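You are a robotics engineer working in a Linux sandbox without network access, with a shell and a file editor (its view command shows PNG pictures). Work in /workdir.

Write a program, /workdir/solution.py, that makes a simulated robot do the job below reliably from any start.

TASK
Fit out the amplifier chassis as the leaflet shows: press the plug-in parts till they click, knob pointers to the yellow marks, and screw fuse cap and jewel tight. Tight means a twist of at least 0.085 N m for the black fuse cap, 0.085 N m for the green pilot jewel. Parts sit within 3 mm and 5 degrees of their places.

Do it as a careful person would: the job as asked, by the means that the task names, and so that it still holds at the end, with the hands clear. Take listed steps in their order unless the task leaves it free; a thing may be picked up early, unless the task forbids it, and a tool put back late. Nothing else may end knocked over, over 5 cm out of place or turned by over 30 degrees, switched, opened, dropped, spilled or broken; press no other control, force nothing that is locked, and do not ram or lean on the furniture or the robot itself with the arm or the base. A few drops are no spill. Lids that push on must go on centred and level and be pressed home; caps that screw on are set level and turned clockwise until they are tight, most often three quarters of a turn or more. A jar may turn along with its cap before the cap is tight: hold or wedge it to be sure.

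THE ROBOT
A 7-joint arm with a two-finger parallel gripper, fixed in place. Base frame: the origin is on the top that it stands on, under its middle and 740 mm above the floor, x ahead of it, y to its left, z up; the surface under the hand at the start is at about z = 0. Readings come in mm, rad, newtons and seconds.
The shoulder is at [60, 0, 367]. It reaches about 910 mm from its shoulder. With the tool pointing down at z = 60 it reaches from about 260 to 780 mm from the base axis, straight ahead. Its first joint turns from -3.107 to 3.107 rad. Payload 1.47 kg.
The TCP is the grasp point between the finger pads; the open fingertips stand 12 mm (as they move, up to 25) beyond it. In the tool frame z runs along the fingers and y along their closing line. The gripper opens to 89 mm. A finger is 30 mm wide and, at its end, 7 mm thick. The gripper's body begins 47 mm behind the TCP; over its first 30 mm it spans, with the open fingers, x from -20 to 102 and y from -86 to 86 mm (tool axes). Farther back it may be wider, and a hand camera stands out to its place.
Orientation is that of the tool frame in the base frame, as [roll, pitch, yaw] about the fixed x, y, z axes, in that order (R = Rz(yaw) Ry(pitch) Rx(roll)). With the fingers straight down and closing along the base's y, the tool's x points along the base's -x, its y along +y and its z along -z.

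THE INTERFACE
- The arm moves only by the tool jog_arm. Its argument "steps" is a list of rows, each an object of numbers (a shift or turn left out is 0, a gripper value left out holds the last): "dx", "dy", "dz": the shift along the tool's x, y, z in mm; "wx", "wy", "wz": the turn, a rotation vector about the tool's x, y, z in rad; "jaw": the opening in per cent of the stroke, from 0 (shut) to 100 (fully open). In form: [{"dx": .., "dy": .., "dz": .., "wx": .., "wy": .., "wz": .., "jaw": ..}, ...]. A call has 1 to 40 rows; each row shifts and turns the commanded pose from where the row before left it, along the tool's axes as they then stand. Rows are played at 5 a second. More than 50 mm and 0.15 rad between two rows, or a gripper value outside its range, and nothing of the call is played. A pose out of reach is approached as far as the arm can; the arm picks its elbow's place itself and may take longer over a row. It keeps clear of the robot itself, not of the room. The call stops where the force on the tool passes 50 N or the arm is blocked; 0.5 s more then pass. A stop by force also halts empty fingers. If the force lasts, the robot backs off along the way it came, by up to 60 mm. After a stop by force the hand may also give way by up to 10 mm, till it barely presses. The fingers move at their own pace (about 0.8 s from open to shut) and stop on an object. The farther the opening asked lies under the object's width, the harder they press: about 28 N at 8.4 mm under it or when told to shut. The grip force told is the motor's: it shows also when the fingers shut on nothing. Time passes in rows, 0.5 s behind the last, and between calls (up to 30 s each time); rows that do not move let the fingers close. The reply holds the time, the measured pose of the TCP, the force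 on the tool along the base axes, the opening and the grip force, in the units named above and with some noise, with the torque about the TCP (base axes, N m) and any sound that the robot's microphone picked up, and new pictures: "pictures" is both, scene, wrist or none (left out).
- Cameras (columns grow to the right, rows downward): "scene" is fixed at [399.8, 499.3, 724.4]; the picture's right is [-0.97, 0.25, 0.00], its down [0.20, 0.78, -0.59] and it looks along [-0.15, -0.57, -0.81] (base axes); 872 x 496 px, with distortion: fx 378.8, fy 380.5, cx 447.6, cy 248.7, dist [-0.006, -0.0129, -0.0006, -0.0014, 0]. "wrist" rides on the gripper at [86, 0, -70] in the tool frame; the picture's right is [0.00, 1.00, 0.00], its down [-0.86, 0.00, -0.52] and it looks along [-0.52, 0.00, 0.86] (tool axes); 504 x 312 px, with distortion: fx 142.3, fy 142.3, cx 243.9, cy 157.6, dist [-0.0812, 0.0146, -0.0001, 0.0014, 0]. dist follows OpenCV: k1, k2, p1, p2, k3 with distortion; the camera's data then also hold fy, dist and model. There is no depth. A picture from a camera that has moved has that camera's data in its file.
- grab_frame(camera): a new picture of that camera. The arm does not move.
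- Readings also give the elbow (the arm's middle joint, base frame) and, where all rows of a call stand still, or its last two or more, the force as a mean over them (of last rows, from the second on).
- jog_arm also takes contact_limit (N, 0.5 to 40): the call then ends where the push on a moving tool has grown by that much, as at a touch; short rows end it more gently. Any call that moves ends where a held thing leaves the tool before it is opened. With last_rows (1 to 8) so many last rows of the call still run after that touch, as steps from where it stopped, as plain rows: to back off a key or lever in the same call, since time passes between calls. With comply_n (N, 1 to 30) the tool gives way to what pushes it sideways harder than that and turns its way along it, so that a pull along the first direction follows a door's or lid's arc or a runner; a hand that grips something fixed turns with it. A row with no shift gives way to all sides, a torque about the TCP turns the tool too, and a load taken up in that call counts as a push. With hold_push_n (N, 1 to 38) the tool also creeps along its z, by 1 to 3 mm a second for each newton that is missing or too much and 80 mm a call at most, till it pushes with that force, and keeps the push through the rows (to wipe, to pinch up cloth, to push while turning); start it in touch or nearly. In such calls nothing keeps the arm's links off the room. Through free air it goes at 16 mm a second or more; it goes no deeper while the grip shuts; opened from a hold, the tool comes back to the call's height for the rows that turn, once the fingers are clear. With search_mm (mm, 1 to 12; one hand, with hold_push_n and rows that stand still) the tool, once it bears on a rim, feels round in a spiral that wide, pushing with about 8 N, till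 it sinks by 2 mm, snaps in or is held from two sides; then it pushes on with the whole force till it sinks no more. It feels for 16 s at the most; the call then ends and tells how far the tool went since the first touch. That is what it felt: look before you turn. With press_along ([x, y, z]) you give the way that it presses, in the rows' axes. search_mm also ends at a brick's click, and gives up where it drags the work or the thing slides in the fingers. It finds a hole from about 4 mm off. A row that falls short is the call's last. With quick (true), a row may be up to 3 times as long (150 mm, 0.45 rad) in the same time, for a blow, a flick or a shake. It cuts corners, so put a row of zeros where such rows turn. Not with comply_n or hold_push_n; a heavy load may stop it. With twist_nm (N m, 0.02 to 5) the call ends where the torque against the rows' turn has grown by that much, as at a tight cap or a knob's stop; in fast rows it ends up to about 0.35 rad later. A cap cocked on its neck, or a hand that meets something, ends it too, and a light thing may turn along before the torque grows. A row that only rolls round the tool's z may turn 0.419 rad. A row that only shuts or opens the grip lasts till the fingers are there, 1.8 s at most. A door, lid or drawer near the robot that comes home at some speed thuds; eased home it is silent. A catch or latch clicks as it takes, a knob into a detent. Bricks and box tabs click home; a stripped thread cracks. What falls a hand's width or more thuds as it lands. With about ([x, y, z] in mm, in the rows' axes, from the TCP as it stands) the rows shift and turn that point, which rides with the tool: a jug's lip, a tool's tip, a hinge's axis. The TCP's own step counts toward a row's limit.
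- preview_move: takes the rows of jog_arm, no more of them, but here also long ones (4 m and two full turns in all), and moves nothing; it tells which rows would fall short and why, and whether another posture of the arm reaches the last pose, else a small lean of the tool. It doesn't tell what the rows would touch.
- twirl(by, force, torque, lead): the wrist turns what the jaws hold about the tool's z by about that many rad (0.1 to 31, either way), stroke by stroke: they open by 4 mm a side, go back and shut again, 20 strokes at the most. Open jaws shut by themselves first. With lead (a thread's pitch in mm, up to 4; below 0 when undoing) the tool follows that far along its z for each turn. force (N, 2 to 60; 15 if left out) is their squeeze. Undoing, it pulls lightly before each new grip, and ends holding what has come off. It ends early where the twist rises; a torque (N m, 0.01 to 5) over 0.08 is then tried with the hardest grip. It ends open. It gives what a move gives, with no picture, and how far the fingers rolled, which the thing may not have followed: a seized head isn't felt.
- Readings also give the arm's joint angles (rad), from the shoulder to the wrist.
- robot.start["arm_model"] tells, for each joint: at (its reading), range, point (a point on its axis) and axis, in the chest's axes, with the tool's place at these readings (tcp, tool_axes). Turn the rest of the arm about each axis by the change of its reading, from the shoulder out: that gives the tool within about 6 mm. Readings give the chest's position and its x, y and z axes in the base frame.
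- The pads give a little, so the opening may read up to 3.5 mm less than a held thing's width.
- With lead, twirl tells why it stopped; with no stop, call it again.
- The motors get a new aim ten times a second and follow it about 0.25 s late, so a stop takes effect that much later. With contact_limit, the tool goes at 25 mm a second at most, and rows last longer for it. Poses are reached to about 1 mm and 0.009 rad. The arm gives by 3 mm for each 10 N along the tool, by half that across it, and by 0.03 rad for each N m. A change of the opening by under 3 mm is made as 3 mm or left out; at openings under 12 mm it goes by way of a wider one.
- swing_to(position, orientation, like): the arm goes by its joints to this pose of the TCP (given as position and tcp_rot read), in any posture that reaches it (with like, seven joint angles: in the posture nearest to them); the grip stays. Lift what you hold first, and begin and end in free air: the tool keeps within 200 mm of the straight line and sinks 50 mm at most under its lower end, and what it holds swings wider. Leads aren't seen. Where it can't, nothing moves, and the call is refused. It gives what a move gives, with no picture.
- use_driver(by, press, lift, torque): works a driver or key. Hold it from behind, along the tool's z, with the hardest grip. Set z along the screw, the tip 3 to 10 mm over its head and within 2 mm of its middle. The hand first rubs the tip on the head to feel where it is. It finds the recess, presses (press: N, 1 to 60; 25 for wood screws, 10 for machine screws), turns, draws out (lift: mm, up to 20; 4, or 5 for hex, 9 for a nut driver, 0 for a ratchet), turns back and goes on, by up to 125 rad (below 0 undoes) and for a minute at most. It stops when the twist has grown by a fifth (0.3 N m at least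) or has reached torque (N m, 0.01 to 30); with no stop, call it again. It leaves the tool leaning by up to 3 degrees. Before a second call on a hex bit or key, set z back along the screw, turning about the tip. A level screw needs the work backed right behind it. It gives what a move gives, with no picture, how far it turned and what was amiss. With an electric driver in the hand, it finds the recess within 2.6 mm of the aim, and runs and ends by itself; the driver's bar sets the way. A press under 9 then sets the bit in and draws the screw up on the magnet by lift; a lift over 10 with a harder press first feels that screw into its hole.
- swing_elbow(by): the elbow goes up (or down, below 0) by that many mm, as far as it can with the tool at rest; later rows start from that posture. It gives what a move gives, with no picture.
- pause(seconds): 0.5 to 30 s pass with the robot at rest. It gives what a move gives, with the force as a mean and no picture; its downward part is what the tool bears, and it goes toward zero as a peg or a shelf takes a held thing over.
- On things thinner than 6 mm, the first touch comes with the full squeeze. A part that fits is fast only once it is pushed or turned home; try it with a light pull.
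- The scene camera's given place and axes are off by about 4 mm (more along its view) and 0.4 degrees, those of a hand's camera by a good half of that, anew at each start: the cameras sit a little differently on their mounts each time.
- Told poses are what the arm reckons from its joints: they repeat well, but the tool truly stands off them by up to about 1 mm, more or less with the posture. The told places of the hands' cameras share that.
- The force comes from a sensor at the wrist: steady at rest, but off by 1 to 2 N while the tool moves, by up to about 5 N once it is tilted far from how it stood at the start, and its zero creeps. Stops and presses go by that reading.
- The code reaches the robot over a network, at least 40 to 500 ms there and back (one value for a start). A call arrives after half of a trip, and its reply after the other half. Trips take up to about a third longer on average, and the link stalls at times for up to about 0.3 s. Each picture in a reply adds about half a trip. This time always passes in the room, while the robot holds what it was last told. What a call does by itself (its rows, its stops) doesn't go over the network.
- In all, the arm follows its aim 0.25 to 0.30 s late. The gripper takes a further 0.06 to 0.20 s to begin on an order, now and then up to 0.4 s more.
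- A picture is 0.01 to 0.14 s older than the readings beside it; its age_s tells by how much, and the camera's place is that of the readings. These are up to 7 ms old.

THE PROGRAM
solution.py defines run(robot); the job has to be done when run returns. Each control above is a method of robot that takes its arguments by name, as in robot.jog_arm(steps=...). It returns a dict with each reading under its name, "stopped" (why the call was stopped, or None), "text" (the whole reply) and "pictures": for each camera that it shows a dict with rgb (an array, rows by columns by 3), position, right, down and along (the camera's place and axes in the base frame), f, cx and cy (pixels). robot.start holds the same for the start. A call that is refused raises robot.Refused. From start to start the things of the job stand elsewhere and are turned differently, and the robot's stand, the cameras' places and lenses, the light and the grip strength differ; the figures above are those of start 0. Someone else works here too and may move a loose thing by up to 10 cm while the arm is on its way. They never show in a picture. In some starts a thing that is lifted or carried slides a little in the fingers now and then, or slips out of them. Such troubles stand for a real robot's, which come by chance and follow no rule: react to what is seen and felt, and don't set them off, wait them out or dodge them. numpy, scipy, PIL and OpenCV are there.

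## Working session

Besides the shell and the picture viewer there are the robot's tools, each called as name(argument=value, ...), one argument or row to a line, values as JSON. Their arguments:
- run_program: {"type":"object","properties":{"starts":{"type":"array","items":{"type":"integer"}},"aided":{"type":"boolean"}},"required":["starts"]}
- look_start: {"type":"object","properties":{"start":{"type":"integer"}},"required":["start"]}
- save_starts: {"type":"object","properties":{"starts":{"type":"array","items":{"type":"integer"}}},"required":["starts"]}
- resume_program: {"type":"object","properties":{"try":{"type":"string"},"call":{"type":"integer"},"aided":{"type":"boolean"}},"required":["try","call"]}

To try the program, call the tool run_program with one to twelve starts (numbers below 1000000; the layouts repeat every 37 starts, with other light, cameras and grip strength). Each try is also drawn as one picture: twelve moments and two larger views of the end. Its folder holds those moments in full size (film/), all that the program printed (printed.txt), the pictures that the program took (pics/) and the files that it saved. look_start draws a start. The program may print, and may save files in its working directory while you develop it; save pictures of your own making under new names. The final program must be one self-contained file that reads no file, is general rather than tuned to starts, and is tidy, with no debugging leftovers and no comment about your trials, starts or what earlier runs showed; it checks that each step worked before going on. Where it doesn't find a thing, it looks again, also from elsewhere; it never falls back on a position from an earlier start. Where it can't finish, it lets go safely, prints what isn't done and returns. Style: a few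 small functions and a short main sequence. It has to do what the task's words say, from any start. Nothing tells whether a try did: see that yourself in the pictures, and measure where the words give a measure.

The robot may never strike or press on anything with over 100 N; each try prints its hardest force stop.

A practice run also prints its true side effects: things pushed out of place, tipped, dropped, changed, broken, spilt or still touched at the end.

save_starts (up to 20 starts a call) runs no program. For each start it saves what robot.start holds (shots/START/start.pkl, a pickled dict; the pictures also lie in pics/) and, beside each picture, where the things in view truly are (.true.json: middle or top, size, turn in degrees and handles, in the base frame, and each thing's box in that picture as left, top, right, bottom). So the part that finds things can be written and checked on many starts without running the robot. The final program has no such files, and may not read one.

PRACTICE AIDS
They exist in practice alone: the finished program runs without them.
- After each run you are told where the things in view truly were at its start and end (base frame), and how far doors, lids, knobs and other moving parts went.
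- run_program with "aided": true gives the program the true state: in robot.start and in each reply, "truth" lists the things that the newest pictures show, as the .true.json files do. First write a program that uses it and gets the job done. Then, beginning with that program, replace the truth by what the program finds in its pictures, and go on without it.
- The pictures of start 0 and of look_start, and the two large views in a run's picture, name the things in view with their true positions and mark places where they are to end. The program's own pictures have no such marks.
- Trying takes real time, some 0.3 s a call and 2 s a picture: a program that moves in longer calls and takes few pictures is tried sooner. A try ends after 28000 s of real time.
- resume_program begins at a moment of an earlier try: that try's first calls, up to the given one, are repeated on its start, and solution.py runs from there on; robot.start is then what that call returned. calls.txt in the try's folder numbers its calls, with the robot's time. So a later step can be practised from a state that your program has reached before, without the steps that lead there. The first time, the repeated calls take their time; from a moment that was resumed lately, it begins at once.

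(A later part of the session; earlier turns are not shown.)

```bash
cd /workdir; ls; ls -la src data | head -80; cat cfg.py; cat mk.sh
```

```text
__pycache__
aim.py
base0.py
calls.py
cam0.py
cfg.py
data
dev.py
ed.py
endnet.py
ends.py
ev0.py
ev1.py
ev2.py
ev3.py
exp1.py
exp10.py
exp11.py
exp12.py
exp2.py
exp3.py
exp4.py
exp5.py
exp6.py
exp7.py
exp8.py
exp9.py
explib.py
fix1.py
kin0.py
kin1.py
label.py
learn.py
lib0.py
m1.py
m2.py
m3.py
m4.py
m5.py
m6.py
mk.sh
moved.py
net.py
old
pack.py
paint.py
pics
pl1.py
pl2.py
pl3.py
pl4.py
pl5.py
pl6.py
prep.py
relabel.py
runs
shots
solution.py
spy.py
src
start0
t1.py
t2.py
t3.py
t4.py
t5.py
t6.py
t7.py
t8.py
t9.py
tools_dump.py
tools_sheet.py
tr.sh
v
data:
total 2195920
drwxr-xr-x  2 agent agent     4096 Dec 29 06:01 .
drwxr-xr-x 11 agent agent     4096 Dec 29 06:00 ..
-rw-r--r--  1 agent agent 30264393 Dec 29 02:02 37.pkl
-rw-r--r--  1 agent agent  4560139 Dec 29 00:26 37_bench.pk
-rw-r--r--  1 agent agent  1956618 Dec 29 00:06 37_ends.pk
-rw-r--r--  1 agent agent     2754 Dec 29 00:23 37_labels.pkl
-rw-r--r--  1 agent agent 28933760 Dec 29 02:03 37_xy.npy
-rw-r--r--  1 agent agent 24597482 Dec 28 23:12 38.pkl
-rw-r--r--  1 agent agent  4559083 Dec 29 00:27 38_bench.pk
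-rw-r--r--  1 agent agent  1590560 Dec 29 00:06 38_ends.pk
-rw-r--r--  1 agent agent     2754 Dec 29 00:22 38_labels.pkl
-rw-r--r--  1 agent agent 23272832 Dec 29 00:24 38_xy.npy
-rw-r--r--  1 agent agent 29005117 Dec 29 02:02 39.pkl
-rw-r--r--  1 agent agent  4561707 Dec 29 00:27 39_bench.pk
-rw-r--r--  1 agent agent  2026981 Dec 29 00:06 39_ends.pk
-rw-r--r--  1 agent agent     2754 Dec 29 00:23 39_labels.pkl
-rw-r--r--  1 agent agent 27675776 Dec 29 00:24 39_xy.npy
-rw-r--r--  1 agent agent 27745841 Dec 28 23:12 40.pkl
-rw-r--r--  1 agent agent  4559403 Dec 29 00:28 40_bench.pk
-rw-r--r--  1 agent agent  1822784 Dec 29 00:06 40_ends.pk
-rw-r--r--  1 agent agent     2754 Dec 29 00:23 40_labels.pkl
-rw-r--r--  1 agent agent 26417792 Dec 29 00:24 40_xy.npy
-rw-r--r--  1 agent agent 26486396 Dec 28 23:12 41.pkl
-rw-r--r--  1 agent agent  4561547 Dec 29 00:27 41_bench.pk
-rw-r--r--  1 agent agent  1506155 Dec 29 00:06 41_ends.pk
-rw-r--r--  1 agent agent     2754 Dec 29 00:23 41_labels.pkl
-rw-r--r--  1 agent agent 25159808 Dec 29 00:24 41_xy.npy
-rw-r--r--  1 agent agent 29004948 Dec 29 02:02 42.pkl
-rw-r--r--  1 agent agent  4562795 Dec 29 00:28 42_bench.pk
-rw-r--r--  1 agent agent  1632833 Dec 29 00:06 42_ends.pk
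-rw-r--r--  1 agent agent     2754 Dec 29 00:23 42_labels.pkl
-rw-r--r--  1 agent agent 27675776 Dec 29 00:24 42_xy.npy
-rw-r--r--  1 agent agent 27745672 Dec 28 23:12 43.pkl
-rw-r--r--  1 agent agent  4561899 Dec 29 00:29 43_bench.pk
-rw-r--r--  1 agent agent  1485020 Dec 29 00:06 43_ends.pk
-rw-r--r--  1 agent agent     2754 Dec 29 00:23 43_labels.pkl
-rw-r--r--  1 agent agent 26417792 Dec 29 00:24 43_xy.npy
-rw-r--r--  1 agent agent 27116034 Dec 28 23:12 44.pkl
-rw-r--r--  1 agent agent  4558539 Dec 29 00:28 44_bench.pk
-rw-r--r--  1 agent agent  1703211 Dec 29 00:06 44_ends.pk
-rw-r--r--  1 agent agent     2754 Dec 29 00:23 44_labels.pkl
-rw-r--r--  1 agent agent 25788800 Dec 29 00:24 44_xy.npy
-rw-r--r--  1 agent agent 27745841 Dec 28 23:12 45.pkl
-rw-r--r--  1 agent agent  4561163 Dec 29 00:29 45_bench.pk
-rw-r--r--  1 agent agent  1696124 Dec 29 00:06 45_ends.pk
-rw-r--r--  1 agent agent     2762 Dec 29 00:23 45_labels.pkl
-rw-r--r--  1 agent agent 26417792 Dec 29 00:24 45_xy.npy
-rw-r--r--  1 agent agent 30264393 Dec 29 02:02 46.pkl
-rw-r--r--  1 agent agent  4562411 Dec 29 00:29 46_bench.pk
-rw-r--r--  1 agent agent  1942513 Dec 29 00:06 46_ends.pk
-rw-r--r--  1 agent agent     2754 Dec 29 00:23 46_labels.pkl
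-rw-r--r--  1 agent agent 28933760 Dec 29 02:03 46_xy.npy
-rw-r--r--  1 agent agent 30264393 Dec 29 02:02 47.pkl
-rw-r--r--  1 agent agent  4560395 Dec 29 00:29 47_bench.pk
-rw-r--r--  1 agent agent  1808754 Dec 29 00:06 47_ends.pk
-rw-r--r--  1 agent agent     2754 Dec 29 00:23 47_labels.pkl
-rw-r--r--  1 agent agent 28933760 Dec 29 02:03 47_xy.npy
-rw-r--r--  1 agent agent 29005117 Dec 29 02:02 48.pkl
-rw-r--r--  1 agent agent  4560651 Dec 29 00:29 48_bench.pk
-rw-r--r--  1 agent agent  1942477 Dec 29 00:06 48_ends.pk
-rw-r--r--  1 agent agent     2754 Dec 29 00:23 48_labels.pkl
-rw-r--r--  1 agent agent 27675776 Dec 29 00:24 48_xy.npy
-rw-r--r--  1 agent agent 29634586 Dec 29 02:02 49.pkl
-rw-r--r--  1 agent agent  4561611 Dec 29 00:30 49_bench.pk
-rw-r--r--  1 agent agent  1893216 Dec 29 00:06 49_ends.pk
-rw-r--r--  1 agent agent     2754 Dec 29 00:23 49_labels.pkl
-rw-r--r--  1 agent agent 28304768 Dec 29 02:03 49_xy.npy
-rw-r--r--  1 agent agent 29004948 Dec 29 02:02 50.pkl
-rw-r--r--  1 agent agent  4562123 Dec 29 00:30 50_bench.pk
-rw-r--r--  1 agent agent  2076185 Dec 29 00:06 50_ends.pk
-rw-r--r--  1 agent agent     2754 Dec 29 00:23 50_labels.pkl
-rw-r--r--  1 agent agent 27675776 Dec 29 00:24 50_xy.npy
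-rw-r--r--  1 agent agent 31523669 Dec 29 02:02 51.pkl
-rw-r--r--  1 agent agent  4560491 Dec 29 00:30 51_bench.pk
-rw-r--r--  1 agent agent  2104362 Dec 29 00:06 51_ends.pk
-rw-r--r--  1 agent agent     2754 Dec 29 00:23 51_labels.pkl
-rw-r--r--  1 agent agent 30191744 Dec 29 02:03 51_xy.npy
-rw-r--r--  1 agent agent 27745841 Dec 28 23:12 52.pkl
_MINUTES=32
def _setup(job):
    first=job.seats[11:]
    if _S%2: first=first[5:7]+first[:5]+first[7:]
    job.seats=first+job.seats[:11]
    fit=job.fit
    job.fit=lambda seat: seat in first and (fit(seat) or True)
ATTEMPTS=3
#!/bin/bash
cd /workdir; cat src/[a-z]_*.py "$@" > solution.py; python3 -m py_compile solution.py
```

```bash
cd /workdir; cat src/a_geom.py src/b_arm.py
```

```text
import base64
import functools
import io
import itertools
import lzma
from types import SimpleNamespace

import cv2
import numpy as np
from numpy.lib.stride_tricks import sliding_window_view
from scipy.optimize import least_squares
from scipy.spatial.transform import Rotation
from scipy.special import softmax

# ---------------------------------------------------------------- geometry

UP, SKEW = np.array([0.0, 0.0, 1.0]), np.array([0.61, 0.53, 0.59])
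CHANCE = np.random.default_rng(0)


def vec(*values):
    return np.array(values, float)


def norm(v):
    return np.sqrt(dot(v, v))


def dot(a, b):
    return np.einsum("...i,...i->...", a, b)


def unit(v):
    return v / np.maximum(norm(v), 1e-9)[..., None]


def wrap(angle):
    return (angle + np.pi) % (2 * np.pi) - np.pi


def heading(angle):
    """The level unit vector at this angle from the base's x."""
    return np.stack([np.cos(angle), np.sin(angle), np.zeros(np.shape(angle))], -1)


def turn(axis, angle):
    """Rotation matrices about x, y or z (axis 0, 1 or 2)."""
    j, k = (axis + 1) % 3, (axis + 2) % 3
    R = np.zeros(np.shape(angle) + (3, 3))
    R[..., axis, axis] = 1
    R[..., j, j] = R[..., k, k] = np.cos(angle)
    R[..., k, j], R[..., j, k] = np.sin(angle), -np.sin(angle)
    return R


def frame(z, x):
    """Rotation matrices with this z axis and an x axis as near as can be to x."""
    z = unit(z)
    x = unit(x - z * dot(x, z)[..., None])
    return np.stack(np.broadcast_arrays(x, np.cross(z, x), z), -1)


def rotvec(R):
    return Rotation.from_matrix(R).as_rotvec()


def rotation(v):
    return Rotation.from_rotvec(v).as_matrix()


def angle_between(a, b):
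    return np.arctan2(norm(np.cross(a, b)), dot(a, b))


def grid(*axes):
    """All combinations of the values, one column for each axis."""
    return np.stack(np.meshgrid(*axes, indexing="ij"), -1).reshape(-1, len(axes)).astype(float)


def climb(score, starts, spread, rounds=10, tries=24):
    """Moves each row of starts to where score is highest nearby. Gives the rows and their scores."""
    x, rng = starts, np.random.default_rng(0)
    for shrink in np.geomspace(1, 0.08, rounds):
        steps = shrink * spread * rng.normal(size=(len(x), tries // 2, x.shape[1]))
        trials = x[:, None] + np.concatenate([steps, -steps, 0 * steps[:, :1]], 1)
        scores = score(trials)
        best = np.take_along_axis(trials, np.argsort(-scores)[:, :4, None], 1)
        x = vec(0.5, 0.25, 0.15, 0.1) @ best
    return x, score(x[:, None])[:, 0]


class Place:
    """A level frame on the table."""

    def __init__(self, x, y, yaw):
        self.pose, self.R = vec(x, y, yaw), turn(2, yaw)

    def at(self, *local):
        return self.put(vec(*local))

    def put(self, points):
        return vec(*self.pose[:2], 0) + points @ self.R.T

    def take(self, points):
        return (points - vec(*self.pose[:2], 0)) @ self.R

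    def box(self, centre, half):
        return Box(self.at(*centre), half, self.R)


class Box:
    def __init__(self, centre, half, R=np.eye(3)):
        self.centre, self.half, self.R = np.asarray(centre, float), np.asarray(half, float), R

    def distance(self, points):
        d = np.abs((points - self.centre) @ self.R) - self.half
        return norm(np.maximum(d, 0)) + np.minimum(d.max(-1), 0)

    def hull(self):
        return self.centre + (grid(*[np.linspace(-1, 1, 9)] * 3) * self.half) @ self.R.T


class Cylinder:
    def __init__(self, foot, axis, length, radius):
        self.centre, self.axis = foot + axis * length / 2, axis
        self.half = vec(radius, length / 2)

    def distance(self, points):
        offset = points - self.centre
        along = offset @ self.axis
        a = np.sqrt(np.maximum(dot(offset, offset) - along ** 2, 0)) - self.half[0]
        b = np.abs(along) - self.half[1]
        return np.hypot(np.maximum(a, 0), np.maximum(b, 0)) + np.minimum(np.maximum(a, b), 0)

    def hull(self):
        rim = self.half[0] * heading(np.arange(16) * np.pi / 8) @ frame(self.axis, SKEW).T
        return self.centre + np.concatenate([rim - self.half[1] * self.axis, rim + self.half[1] * self.axis])


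def clearance(balls, solids, far=40.0):
    """Least gap between sets of balls (..., n, [x, y, z, radius]) and the solids."""
    points, radii = balls[..., :3].reshape(-1, *balls.shape[-2:-1], 3), balls[..., 3].reshape(-1, balls.shape[-2])
    gap = np.full(radii.shape[0], float(far))
    low, high, reach = points.min(0, initial=1e4), points.max(0, initial=-1e4), radii.max(0, initial=0) + far
    for solid in solids:
        near = norm(np.clip(solid.centre, low, high) - solid.centre) < norm(solid.half) + reach
        if near.any():
            gap = np.minimum(gap, (solid.distance(points[:, near]) - radii[:, near]).min(-1))
    return gap.reshape(balls.shape[:-2])


def carried(balls, p, R):
    """Balls given in a frame, placed at the poses (p, R) of that frame."""
    points = p[..., None, :] + balls[:, :3] @ np.swapaxes(R, -1, -2)
    return np.concatenate([points, np.broadcast_to(balls[:, 3:], points.shape[:-1] + (1,))], -1)


# ---------------------------------------------------------------- the robot's shape and motion

SHOULDER = vec(60, 0, 367)
UPPER_ARM, FOREARM, WRIST = vec(52.5, 0, 293), vec(-77.5, 0, 342.5), vec(-76, 0, 247)
STAND = [Box((5, 40, 85), (135, 170, 15)), Cylinder(vec(0, 0, 0), UP, 70, 110),
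         Cylinder(vec(60, 0, 100), UP, 12, 64), Cylinder(vec(60, 0, 100), UP, 190, 48)]
TABLE = Box((0, 0, -50), (2000, 2000, 50))
POLE = Cylinder(vec(-100, 170, 100), UP, 900, 35)
JOINT_GIVE, TOOL_GIVE = 1e-6 * vec(0.7, 1.2, 1.5, 1.1, 1.0, 0.9, 1.2), 0.26  # rad for each N mm, mm for each N
FULL_OPENING = 88.9
NOTHING = np.zeros((0, 4))
PAD_WIDTH, PAD_LENGTH = 30.0, 37.0


def fingertip(opening):
    """How far the fingertips stand beyond the TCP."""
    return np.sqrt(55.0 ** 2 - (opening / 2 - 9) ** 2) - 30


@functools.cache
def hand_balls(opening):
    """The gripper and its camera as balls in the tool frame."""
    y, z = opening / 2, fingertip(opening)
    finger = [grid(np.linspace(-11.5, 11.5, 5), [y + 3.5], z - 3.5 - vec(0, 6, 13, 21, 29, 37), [3.5]),
              grid([-4, 4], [y + 9.5], [z - 12], [4.5]), grid([-3, 3], [y + 12], [z - 21], [6]),
              grid([0], [y + 13], [z - 31], [9]), grid([-8, 8], [y + 11], [z - 47], [8]),
              grid([0], [y + 19], [z - 44], [9]), grid([0], [y + 26], [z - 59], [9]),
              grid([0], [0.75 * y + 46], [-40 - 0.72 * y], [11])]
    body = [grid([-7, 6, 19], np.linspace(-41, 41, 5), [-61], [13]), grid([3, 13], [-31, 0, 31], [-84], [23]),
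            grid([-7, 13], [-31, 0, 31], [-106], [23]), grid([0], [-12, 12], [-135, -160], [40]),
            grid([-46], [-12, 12], [-97, -113], [16]), grid([93], [0], [-85], [20]),
            grid([66], [0], [-104], [12]), grid([0], [0], [-200, -240], [48])]
    finger = np.concatenate(finger)
    return np.concatenate([finger, finger * (1, -1, 1, 1)] + body)


def forward(q):
    """The tool's pose, and the arm's links as balls, at joint angles q."""
    R3 = turn(2, q[..., 0]) @ turn(1, q[..., 1]) @ turn(2, q[..., 2])
    R4 = R3 @ turn(1, q[..., 3])
    R6 = R4 @ turn(2, q[..., 4]) @ turn(1, q[..., 5])
    elbow = SHOULDER + R3 @ UPPER_ARM
    wrist = elbow + R4 @ FOREARM
    links = [carried(grid([0], [0], [-100], [62]), elbow, R3), carried(grid([0], [-45, 45], [0], [58]), elbow, R3),
             carried(grid([0], [0], [-260, -180, -100], [52]), wrist, R4),
             carried(grid([0], [-40, 40], [0], [50]), wrist, R6)]
    return wrist + R6 @ WRIST, R6 @ turn(2, q[..., 6] + np.pi), np.concatenate(links, -2)


def postures(p, R, limits, q7=np.linspace(-2.95, 2.95, 60)):
    """All joint angles that give this tool pose, over a range of angles of the last joint."""
    R6 = R @ turn(2, -q7 - np.pi)
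    span = p - R6 @ WRIST - SHOULDER
    d, l1, l2 = norm(span), norm(UPPER_ARM), norm(FOREARM)
    sx, sz = dot(span, R6[..., 0]), dot(span, R6[..., 2])
    with np.errstate(invalid="ignore"):
        q4 = np.arccos((d * d - l1 * l1 - l2 * l2) / (2 * l1 * l2))
        q4 += np.arctan2(UPPER_ARM[0], UPPER_ARM[2]) - np.arctan2(FOREARM[0], FOREARM[2])
        span4 = FOREARM + turn(1, -q4) @ UPPER_ARM
        spread = np.arccos(span4[:, 2] / np.hypot(sx, sz))
    found = []
    for side in (1, -1):
        q6 = wrap(-np.arctan2(sx, sz) - side * spread)
        R5 = R6 @ turn(1, -q6)
        q5 = wrap(np.arctan2(0, span4[:, 0]) - np.arctan2(dot(span, R5[..., 1]), dot(span, R5[..., 0])))
        R3 = R5 @ turn(2, -q5) @ turn(1, -q4)
        q1, q3 = np.arctan2(R3[:, 1, 2], R3[:, 0, 2]), np.arctan2(R3[:, 2, 1], -R3[:, 2, 0])
        q2 = np.arccos(np.clip(R3[:, 2, 2], -1, 1))
        found += [np.stack([q1, q2, q3, q4, q5, q6, q7], 1),
                  np.stack([wrap(q1 + np.pi), -q2, wrap(q3 + np.pi), q4, q5, q6, q7], 1)]
    q = np.concatenate(found)
    return q[((q > limits[0] + 0.06) & (q < limits[1] - 0.06)).all(1)]


def jacobian(q):
    """How the tool's place (in units of 300 mm) and turn follow from the joints."""
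    p, R, _ = forward(np.concatenate([q[..., None, :], q[..., None, :] + 1e-4 * np.eye(7)], -2))
    W = R[..., 1:, :, :] @ np.swapaxes(R[..., :1, :, :], -1, -2)
    spin = np.stack([W[..., 2, 1], W[..., 0, 2], W[..., 1, 0]], -1)
    return np.swapaxes(np.concatenate([(p[..., 1:, :] - p[..., :1, :]) / 300, spin], -1), -1, -2) / 1e-4


def row(shift, spin):
    return dict(zip(("dx", "dy", "dz", "wx", "wy", "wz"), map(float, [*shift, *spin])))


class Trouble(Exception):
    """A step did not go as planned."""


class Arm:
    def __init__(self, robot):
        self.robot = robot
        self.limits = np.array(robot.start["arm_model"]["range"]).T
        self.load, self.clicked, self.bias = NOTHING, False, np.zeros(6)
        self.note(robot.start)

    def note(self, reply):
        self.reply, self.q = reply, vec(*reply["joint angles"])
        self.p, self.R = vec(*reply["position"]), Rotation.from_euler("xyz", reply["tcp_rot"]).as_matrix()
        self.opening, self.wrench = reply["opening"], np.r_[reply["contact_force"], reply["ft_torque"]]
        self.force, self.torque = np.split(self.wrench - self.bias, 2)
        self.clicked |= "snap" in reply.get("heard", "")
        return reply

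    def jog(self, rows, **options):
        return self.note(self.robot.jog_arm(steps=rows, **options))

    def line(self, p, R=None, step=30.0, rest=0, **options):
        """Moves the tool straight to a pose, by step mm a row, and rests there for some rows."""
        R = self.R if R is None else R
        spin = rotvec(self.R.T @ R)
        n = int(np.clip(np.ceil(max(norm(p - self.p) / step, norm(spin) / 0.12)), 1, 40 - rest))
        rows = [row((p - self.p) / n @ self.R @ rotation(spin * i / n), spin / n) for i in range(n)]
        return self.jog(rows + [{}] * rest, **options)

    def go(self, p, R=None, step=30.0):
        """Moves the tool straight to a pose in free air and checks that it got there."""
        for _ in range(2):
            if self.line(p, R, step, rest=1)["stopped"]:
                raise Trouble(f"the arm {self.reply['stopped']}")
            if norm(self.p - p) < 2:
                return
        raise Trouble("the arm fell short")

    def bear(self, force, p, R):
        """Pushes straight down with about this force while the tool stays over the pose (p, R).
        The joints give under a load, and not only upward, so their aim is set against that."""
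        J = jacobian(self.q) * vec(300, 300, 300, 1, 1, 1)[:, None]
        aim = ((J * JOINT_GIVE) @ J[:3].T + TOOL_GIVE * np.eye(6, 3)) @ (self.force - force * UP)
        aim += 0.7 * np.r_[(p - self.p) * (1, 1, 0), rotvec(R @ self.R.T)]
        return self.jog([row(aim[:3] @ self.R, aim[3:] @ self.R), {}, {}])

    def pushing(self, force):
        """The options of a call that keeps a downward push."""
        return dict(hold_push_n=force, press_along=(-UP @ self.R).tolist())

    def roll(self, angle, centre, step, rest=0, **options):
        """Turns the tool about the upright through centre, by step rad a row, and rests for some rows."""
        count, pivot = int(np.ceil(abs(angle) / step)), (centre - self.p) * (1, 1, 0) @ self.R
        return self.jog([row(0 * UP, UP @ self.R * angle / count)] * count + [{}] * rest, about=pivot.tolist(), **options)

    def ease(self):
        """Takes a push off."""
        for _ in range(3):
            if norm(self.force) > 3:
                self.bear(0, self.p, self.R)

    def tare(self):
        """Takes the force and torque that show now, with nothing touched, for zero."""
        self.bias, self.force, self.torque = self.wrench, np.zeros(3), np.zeros(3)

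    def twist(self, centre):
        """The torque on the tool about the upright through centre."""
        return self.torque[2] + np.cross(self.p - centre, self.force)[2] / 1000

    def jaws(self, opening):
        return self.jog([{"jaw": float(np.clip(100 * opening / FULL_OPENING, 0, 100))}])

    def body_clearance(self, q, solids, opening):
        """Gaps of the hand with its load, and of the links, to the solids and to the robot itself."""
        p, R, links = forward(q)
        hand = carried(np.concatenate([hand_balls(opening)[::2], hand_balls(opening)[-40:], self.load]), p, R)
        bulge = SHOULDER + (turn(2, q[..., :1]) @ vec(0, 30, -95))
        to_shoulder = (np.minimum(norm(hand[..., :3] - SHOULDER) - 89, norm(hand[..., :3] - bulge) - 110)
                       - hand[..., 3]).min(-1)
        to_forearm = (norm(hand[..., -40:, None, :3] - links[..., None, :5, :3])
                      - hand[..., -40:, None, 3] - links[..., None, :5, 3]).min((-1, -2))
        own = np.minimum(np.minimum(to_shoulder, to_forearm), clearance(hand, STAND + [POLE]))
        return clearance(hand, solids + [TABLE]), np.minimum(clearance(links, solids + STAND + [POLE, TABLE]), own + 15)

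    def posture_for(self, poses, solids, opening):
        """Joint angles at the first pose from which the arm can run through the others, and their cost."""
        path = [postures(*poses[0], self.limits)]
        if not len(path[0]):
            return None, np.inf
        cost = 0.12 * np.abs(path[0] - self.q).sum(1)
        for p, R in poses[1:]:
            nearby = postures(p, R, self.limits)
            if not len(nearby):
                return None, np.inf
            jump = norm(path[-1][:, None] - nearby)
            path.append(nearby[jump.argmin(1)])
            cost += jump.min(1) ** 2 + 10 * (jump.min(1) > 1.0)
        path = np.array(path)
        margin = np.minimum(path - self.limits[0], self.limits[1] - path).min((0, 2))
        weakest = np.linalg.svd(jacobian(path), compute_uv=False)[..., -1].min(0)
        gap = self.body_clearance(path, solids, opening)[1].min(0)
        elbow = forward(path)[2][..., 1:3, 2].mean((0, 2))
        cost += 4 * np.maximum(0.4 - margin, 0) + 20 * np.maximum(0.15 - weakest, 0) + (660 - elbow) / 200
        cost += (40 - gap) / 30 + 10 * (gap < 15)
        return (path[0, cost.argmin()], cost.min()) if cost.min() < 10 else (None, np.inf)

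    def route(self, goal, solids):
        """Joint waypoints to the goal along which nothing is touched; none if there is no such way."""
        ends = self.body_clearance(np.array([self.q, goal]), solids, self.opening)
        t = np.linspace(0, 1, 13)[:, None]

        def free(a, b):
            q = a[..., None, :] + t * (b - a)[..., None, :]
            hand, links = self.body_clearance(q, solids, self.opening)
            away = np.minimum(norm(q - self.q), norm(q - goal))
            need = np.minimum(25, min(ends[0].min(), 10) - 1 + 40 * away)
            p, R, _ = forward(q)
            upturn = R[..., 2, 2].max(-1) - R[..., [0, -1], 2, 2].max(-1)
            stray = norm(p - p[..., :1, :] - t * (p[..., -1:, :] - p[..., :1, :])).max(-1)
            sink = np.minimum(p[..., 0, 2], p[..., -1, 2]) - p[..., 2].min(-1)
            return ((hand > need) & (links > min(ends[1].min() - 1, 25))).all(-1) & (stray < 170) & (sink < 40) & (upturn < 0.25) & (R[..., 2, 2].max(-1) < -0.1)

        if free(self.q, goal):
            return [goal]
        for spread in np.repeat([0.12, 0.25, 0.45, 0.7], 2):
            for share in (vec(0.5), vec(0.2, 0.8), vec(0.05, 0.5, 0.95)):
                bend = spread * (CHANCE.normal(size=(40, 1, 7)) + 0.4 * CHANCE.normal(size=(40, len(share), 7)))
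                vias = np.clip(self.q + share[:, None] * (goal - self.q) + bend, *(self.limits + [[0.1], [-0.1]]))
                ways = np.concatenate([np.tile(self.q, (40, 1, 1)), vias, np.tile(goal, (40, 1, 1))], 1)
                for i in range(len(share) + 1):
                    ways = ways[free(ways[:, i], ways[:, i + 1])] if len(ways) else ways
                if len(ways):
                    return list(min(ways, key=lambda way: norm(np.diff(way, axis=0)).sum())[1:])
        return []

    def leg(self, q, splits=3):
        """Goes straight by the joints to a posture, in pieces if it is refused as a whole. Tells whether it did."""
        p, R, _ = forward(q)
        try:
            self.note(self.robot.swing_to(position=p.tolist(), like=q.tolist(),
                                          orientation=Rotation.from_matrix(R).as_euler("xyz").tolist()))
        except self.robot.Refused:
            return splits > 0 and self.leg((self.q + q) / 2, splits - 1) and self.leg(q, splits - 1)
        if self.reply["stopped"]:
            raise Trouble(f"the arm {self.reply['stopped']}")
        return True

    def swing(self, goal, solids):
        """Goes to a posture, round the solids. Tells whether it did."""
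        for _ in range(3):
            if not (way := self.route(goal, solids)):
                break
            if all(map(self.leg, way)):
                return True
        return False
```

```bash
cd /workdir; cat src/j_job.py
```

```text
# ---------------------------------------------------------------- the work

TIGHT, ATTEMPTS = 0.085, 10
SILENT = CAPACITOR, CARTRIDGE


class Seat:
    """Where a part belongs: its socket, the height of its foot when it is home and that under which it has entered,
    and the push that it is given in the fingers."""

    def __init__(self, kind, socket, home, entered, push):
        self.kind, self.socket, self.home, self.entered, self.push = kind, socket, home, entered, push
        self.part, self.clicked = None, False


LEAFLET = [(OUTPUT_VALVE, OUTPUTS, 53.5, 60.5, 26), (RECTIFIER_VALVE, [RECTIFIER], 53.5, 60.5, 26),
           (CAPACITOR, CLAMPS, 51.6, 61, 12), (PREAMP_VALVE, PREAMPS, 52.4, 58.7, 26), (CAN, PREAMPS, 51.1, 55.5, 8),
           (LINK_PLUG, [LINK], 52.5, 58.5, 26), (CARTRIDGE, [FUSE], 51.5, 62, 0), (FUSE_CAP, [FUSE], 61.0, 67.5, 0),
           (BULB, [PILOT], 52.1, 59, 8), (JEWEL, [PILOT], 56.8, 61.5, 0), (KNOB, SHAFTS, 54.1, 63, 0)]


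class Job:
    def __init__(self, robot):
        self.arm = Arm(robot)
        self.scene = Scene(self.arm)
        self.seats = [Seat(kind, socket, *heights) for kind, sockets, *heights in LEAFLET for socket in sockets]
        self.failures, self.taken, self.way_out = 0, None, None

    def whim(self):
        """A chance amount that makes the plans differ after failures."""
        return CHANCE.uniform(0, 0.7 * self.failures)

    def survey(self):
        self.scene.survey([seat.kind for seat in self.seats if not seat.part])

    def foot(self, seat):
        return self.scene.bench.chassis.at(*seat.socket, seat.home)

    # ---- taking and putting down

    def come_over(self, hold, p, R, q=None):
        """Brings the hand right above a pose."""
        solids = self.scene.solids()
        q = hold.reach(self.arm, p, R, solids)[0] if q is None else q
        if q is None or not self.arm.swing(q, solids + [AIRSPACE]):
            raise Trouble("there is no free way for the arm")
        self.way_out = hold, p, R
        self.arm.go(hold.descent(p)[1], R)
        self.arm.tare()

    def come_away(self):
        """Lifts the hand straight up, and back to where it came from."""
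        hold, p, _ = self.way_out
        top, above, _ = hold.descent(p)
        self.arm.ease()
        if self.arm.p[2] < above[2] - 3:
            self.arm.go(vec(*self.arm.p[:2], above[2]), step=6)
        self.arm.go(top)
        self.way_out = None

    def touch_down(self, p, R):
        """Lowers the hand gently until it touches. Gives how far over p that was."""
        self.arm.line(p - 4 * UP, R, step=1.5, contact_limit=2.5)
        return self.arm.p[2] - p[2]

    def take(self, part, hold, p, R):
        arm = self.arm
        arm.jaws(hold.opening)
        self.come_over(hold, p, R)
        if not self.scene.still_there(part):
            raise Trouble(f"the {part.kind.name} has moved")
        arm.line(p + 18 * UP, R, step=5, rest=1, contact_limit=5)
        if not arm.reply["stopped"]:
            arm.line(p, R, step=2, contact_limit=5)
        if arm.p[2] > p[2] + 2.5:
            raise Trouble(f"the fingers met something at the {part.kind.name}")
        arm.jaws(0)
        if not max(hold.width - 9, 2.5) < arm.opening < hold.width + 4:
            raise Trouble(f"the fingers didn't get the {part.kind.name}")
        self.scene.loose.remove(part)
        self.taken, arm.load = (part, hold, p, R), hold.load()
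        self.come_away()

    def let_go(self):
        self.arm.ease()
        self.taken, self.arm.load = None, NOTHING
        self.arm.jaws(self.way_out[0].opening)

    def put(self, part, hold, p, R, anyhow=False):
        """Puts the held part down, where it will rest as given."""
        self.come_over(hold, p, R)
        if self.touch_down(p, R) > 14 and not anyhow:
            raise Trouble("something is in the way on the table")
        self.let_go()
        self.scene.loose.append(part)
        self.come_away()

    def move(self, part):
        """Puts a part down in the open, upright if that is safe. Tells whether there was a way."""
        solids = self.scene.solids(part)
        spots = self.scene.bench.free_spots(part.middle, solids)
        spots = sorted(spots, key=lambda spot: self.whim())
        plan = plan_move(self.arm, part, True, spots, solids, self.whim)
        if plan[0] > 4:
            detour = plan_move(self.arm, part, False, spots, solids, self.whim)
            plan = detour if detour[0] + 1 < plan[0] else plan
        if plan[0] == np.inf:
            return None
        _, hold, take, put, goal = plan
        self.take(part, hold, *take)
        self.put(goal, hold, *put)
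        return goal

    def fetch(self, seat):
        """Takes a part for the seat from above, standing one up first if need be."""
        scene = self.scene
        if not any(part.kind is seat.kind for part in scene.loose):
            self.survey()
        choice = [part for part in scene.loose if part.kind is seat.kind]
        if not choice:
            raise Trouble(f"no {seat.kind.name} is to be seen")
        part = max(choice, key=lambda part: min(part.sureness, 0.3) * 4 + part.axis[2] + 2 * self.whim())
        for _ in range(5):
            part = scene.examine(part)
            if part.axis[2] > 0.97 and (plan := plan_fit(self.arm, part, self.foot(seat), scene.solids(part), self.whim)):
                return self.take(part, plan[0], *plan[1])
            part = self.move(part) or self.make_room(part)
        raise Trouble(f"the {seat.kind.name} won't stand up")

    def make_room(self, part):
        """Moves the nearest neighbour of a part that can't be taken."""
        gaps = [(clearance(other.balls(), part.solids(), 99), other) for other in self.scene.loose if other is not part]
        for gap, other in sorted(gaps, key=lambda pair: pair[0]):
            if gap < 70 and self.move(self.scene.examine(other)):
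                return min(self.scene.loose, key=lambda known: norm(known.middle - part.middle) + 99 * (known.kind is not part.kind))
        raise Trouble(f"the hand can't get at the {part.kind.name}")

    # ---- at the sockets

    def come_to_socket(self, seat, hold, p, R, q=None):
        """Brings the hand above a pose at a socket. Gives by how much a picture from there shifts the socket."""
        self.come_over(hold, p, R, q)
        chassis, marks = fit_chassis([self.scene.snap()], self.scene.bench.chassis)
        shift = chassis.at(*seat.socket, seat.home) - self.foot(seat)
        shift *= marks > 4 and norm(shift) < 4
        self.arm.go(hold.descent(p + shift)[1], R)
        return shift

    def enter(self, p, R, level):
        """Lowers the held part toward p, feeling for the socket if need be. Tells whether the TCP got under the level."""
        arm = self.arm
        for reach in (3, 5):
            self.touch_down(p, R)
            if arm.p[2] > level:
                arm.jog([{}] * 8, search_mm=reach, **arm.pushing(11))
            if arm.clicked or arm.p[2] < level:
                return True
            arm.ease()
            arm.go(vec(*p[:2], arm.p[2] + 5), R)
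        return False

    def bear_down(self, most, p, R):
        """Pushes harder and harder over a pose, until there is a click."""
        arm = self.arm
        for _ in range(12):
            if arm.clicked or arm.force[2] > most - 2:
                break
            arm.bear(min(arm.force[2] + 7, most), p, R)

    def insert(self, seat):
        """Sets the held part into its socket and lets go."""
        arm, hold, axes = self.arm, self.taken[1], turn(2, ROLLS)
        ways = placements(arm, hold, self.foot(seat), axes, self.scene.solids())
        if not ways:
            raise Trouble("the hand can't get at the socket")
        p, R = hold.on(self.foot(seat), axes[min(ways[:4], key=lambda i: self.whim())])
        p, arm.clicked = p + self.come_to_socket(seat, hold, p, R), False
        if not self.enter(p, R, p[2] + seat.entered - seat.home):
            raise Trouble(f"the {seat.kind.name} doesn't enter its socket")
        self.bear_down(seat.push, arm.p, R)
        self.let_go()
        seat.part, seat.clicked = Part(seat.kind, self.foot(seat) + UP * seat.kind.length / 2), arm.clicked
        self.scene.fitted.append(seat.part)
        self.come_away()

    def unseat(self, seat, why):
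        """Gives a part up as loose again."""
        self.scene.fitted.remove(seat.part)
        self.scene.loose.append(seat.part)
        seat.part = None
        raise Trouble(f"the {seat.kind.name} {why}")

    def feel_top(self, seat):
        """Sets the shut fingertips on a part in its socket. Gives the tool's pose for when it is home."""
        hold, q, p, R, _ = plan_stroke(self.arm, seat.kind, self.foot(seat), 0, self.scene.solids(seat.part), self.whim)
        slant = seat.kind.corners[-2, 1] * np.abs(R[2, 0] / R[2, 2])
        p = self.foot(seat) + UP * (seat.kind.length + slant) - fingertip(0) * R[:, 2]
        self.arm.jaws(0)
        self.come_over(hold, p, R, q)
        if not -3 < self.touch_down(p, R) < seat.entered - seat.home + 2:
            self.unseat(seat, "is not in its socket")
        return p, R

    def press(self, seat):
        """Presses a part home, no harder than it takes to click."""
        arm, (p, R) = self.arm, self.feel_top(seat)
        arm.clicked = False
        self.bear_down(15 if seat.kind in SILENT else 46, p, R)
        proud, seat.clicked = arm.p[2] - p[2], arm.clicked
        self.come_away()
        if proud > 1.5 and not seat.clicked:
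            raise Trouble(f"the {seat.kind.name} doesn't go home")

    def come_to_turn(self, seat, angle):
        """Brings the open fingers down round a part in its socket. Gives the tool's pose there,
        the part's axis and how much of the angle there is room to turn."""
        hold, q, p, R, angle = plan_stroke(self.arm, seat.kind, self.foot(seat), angle, self.scene.solids(seat.part), self.whim)
        self.arm.jaws(hold.opening)
        shift = self.come_to_socket(seat, hold, p, R, q)
        self.arm.line(p + shift, R, step=4, contact_limit=5)
        if norm(self.arm.p - p - shift) > 3:
            raise Trouble(f"the fingers met something at the {seat.kind.name}")
        return (p + shift, R), self.foot(seat) + shift, angle

    def regrip(self, seat, pose):
        """Takes a new hold of a part in its socket, at the beginning of a stroke."""
        arm, hold = self.arm, self.way_out[0]
        if arm.opening < hold.opening - 3:
            arm.jaws(hold.opening)
            arm.line(*pose, rest=1)
        arm.tare()
        arm.jaws(0)
        if abs(arm.opening - hold.width) > 4:
            self.unseat(seat, "is not in its socket")

    def tighten(self, centre, stroke):
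        """Turns the held cap on by small steps. Tells whether it came to resist with more than the twist asked for."""
        for _ in range(int(min(abs(stroke), 0.8) / 0.02)):
            self.arm.roll(-0.02, centre, 0.02, rest=2)
            if self.arm.twist(centre) > TIGHT + 0.04:
                return True
        return False

    def screw(self, seat):
        """Screws a cap on, stroke by stroke, until it is tight, and checks that it is down."""
        arm, (pose, centre, stroke) = self.arm, self.come_to_turn(seat, -2.0)
        for _ in range(int(10 * np.pi / abs(stroke))):
            self.regrip(seat, pose)
            if arm.roll(stroke, centre, 0.08, twist_nm=0.07, **arm.pushing(4))["stopped"]:
                self.regrip(seat, pose)
                if self.tighten(centre, stroke):
                    break
        else:
            self.unseat(seat, "doesn't take the thread")
        arm.jaws(self.way_out[0].opening)
        self.come_away()
        p, _ = self.feel_top(seat)
        proud = arm.p[2] - p[2]
        self.come_away()
        if proud > 1.8:
            raise Trouble(f"the {seat.kind.name} jams")

    def align(self, seat):
        """Turns a knob until its pointer is at the mark."""
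        for _ in range(8):
            self.arm.jaws(FULL_OPENING)
            angle = self.scene.pointer(seat.part)
            if abs(angle) < np.radians(2):
                return
            pose, centre, stroke = self.come_to_turn(seat, angle)
            for turned in np.arange(0, abs(angle) - 1e-3, abs(stroke)):
                self.regrip(seat, pose)
                self.arm.roll(np.sign(angle) * min(abs(stroke), abs(angle) - turned), centre, 0.12, rest=2, twist_nm=0.12)
            self.let_go()
            self.come_away()
        raise Trouble("the knob doesn't follow")

    # ---- the steps

    def recover(self):
        """After trouble: gets the hand clear and empty, putting a held part back where it was."""
        arm = self.arm
        arm.ease()
        if self.taken and arm.jog([{}] * 3)["opening"] < 2.5:
            part = self.taken[0]
            self.scene.loose.append(Part(part.kind, arm.p * (1, 1, 0) + UP * part.kind.radius, heading(0)))
            self.taken, arm.load = None, NOTHING
        if self.way_out:
            if not self.taken and arm.opening > 2.5:
                self.let_go()
            self.come_away()
        if self.taken:
            self.put(*self.taken, anyhow=True)

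    def fit(self, seat):
        """One step of the leaflet, tried again after trouble. Tells whether it is done."""
        for self.failures in range(ATTEMPTS):
            try:
                self.recover()
                if not self.scene.bench or self.failures % 4 == 3:
                    self.survey()
                if not seat.part:
                    self.fetch(seat)
                    self.insert(seat)
                if seat.kind is KNOB:
                    self.align(seat)
                if not seat.clicked:
                    (self.screw if seat.kind in (FUSE_CAP, JEWEL) else self.press)(seat)
                return True
            except Trouble as trouble:
                print(f"Trouble with the {seat.kind.name}: {trouble}.")
        return False


def run(robot):
    job = Job(robot)
    left = list(itertools.dropwhile(job.fit, job.seats))
    try:
        job.recover()
    except Trouble as trouble:
        print(f"The hand could not be cleared: {trouble}.")
    print("Not done: " + ", ".join(seat.kind.name for seat in left) if left else "The chassis is fitted out.")
```

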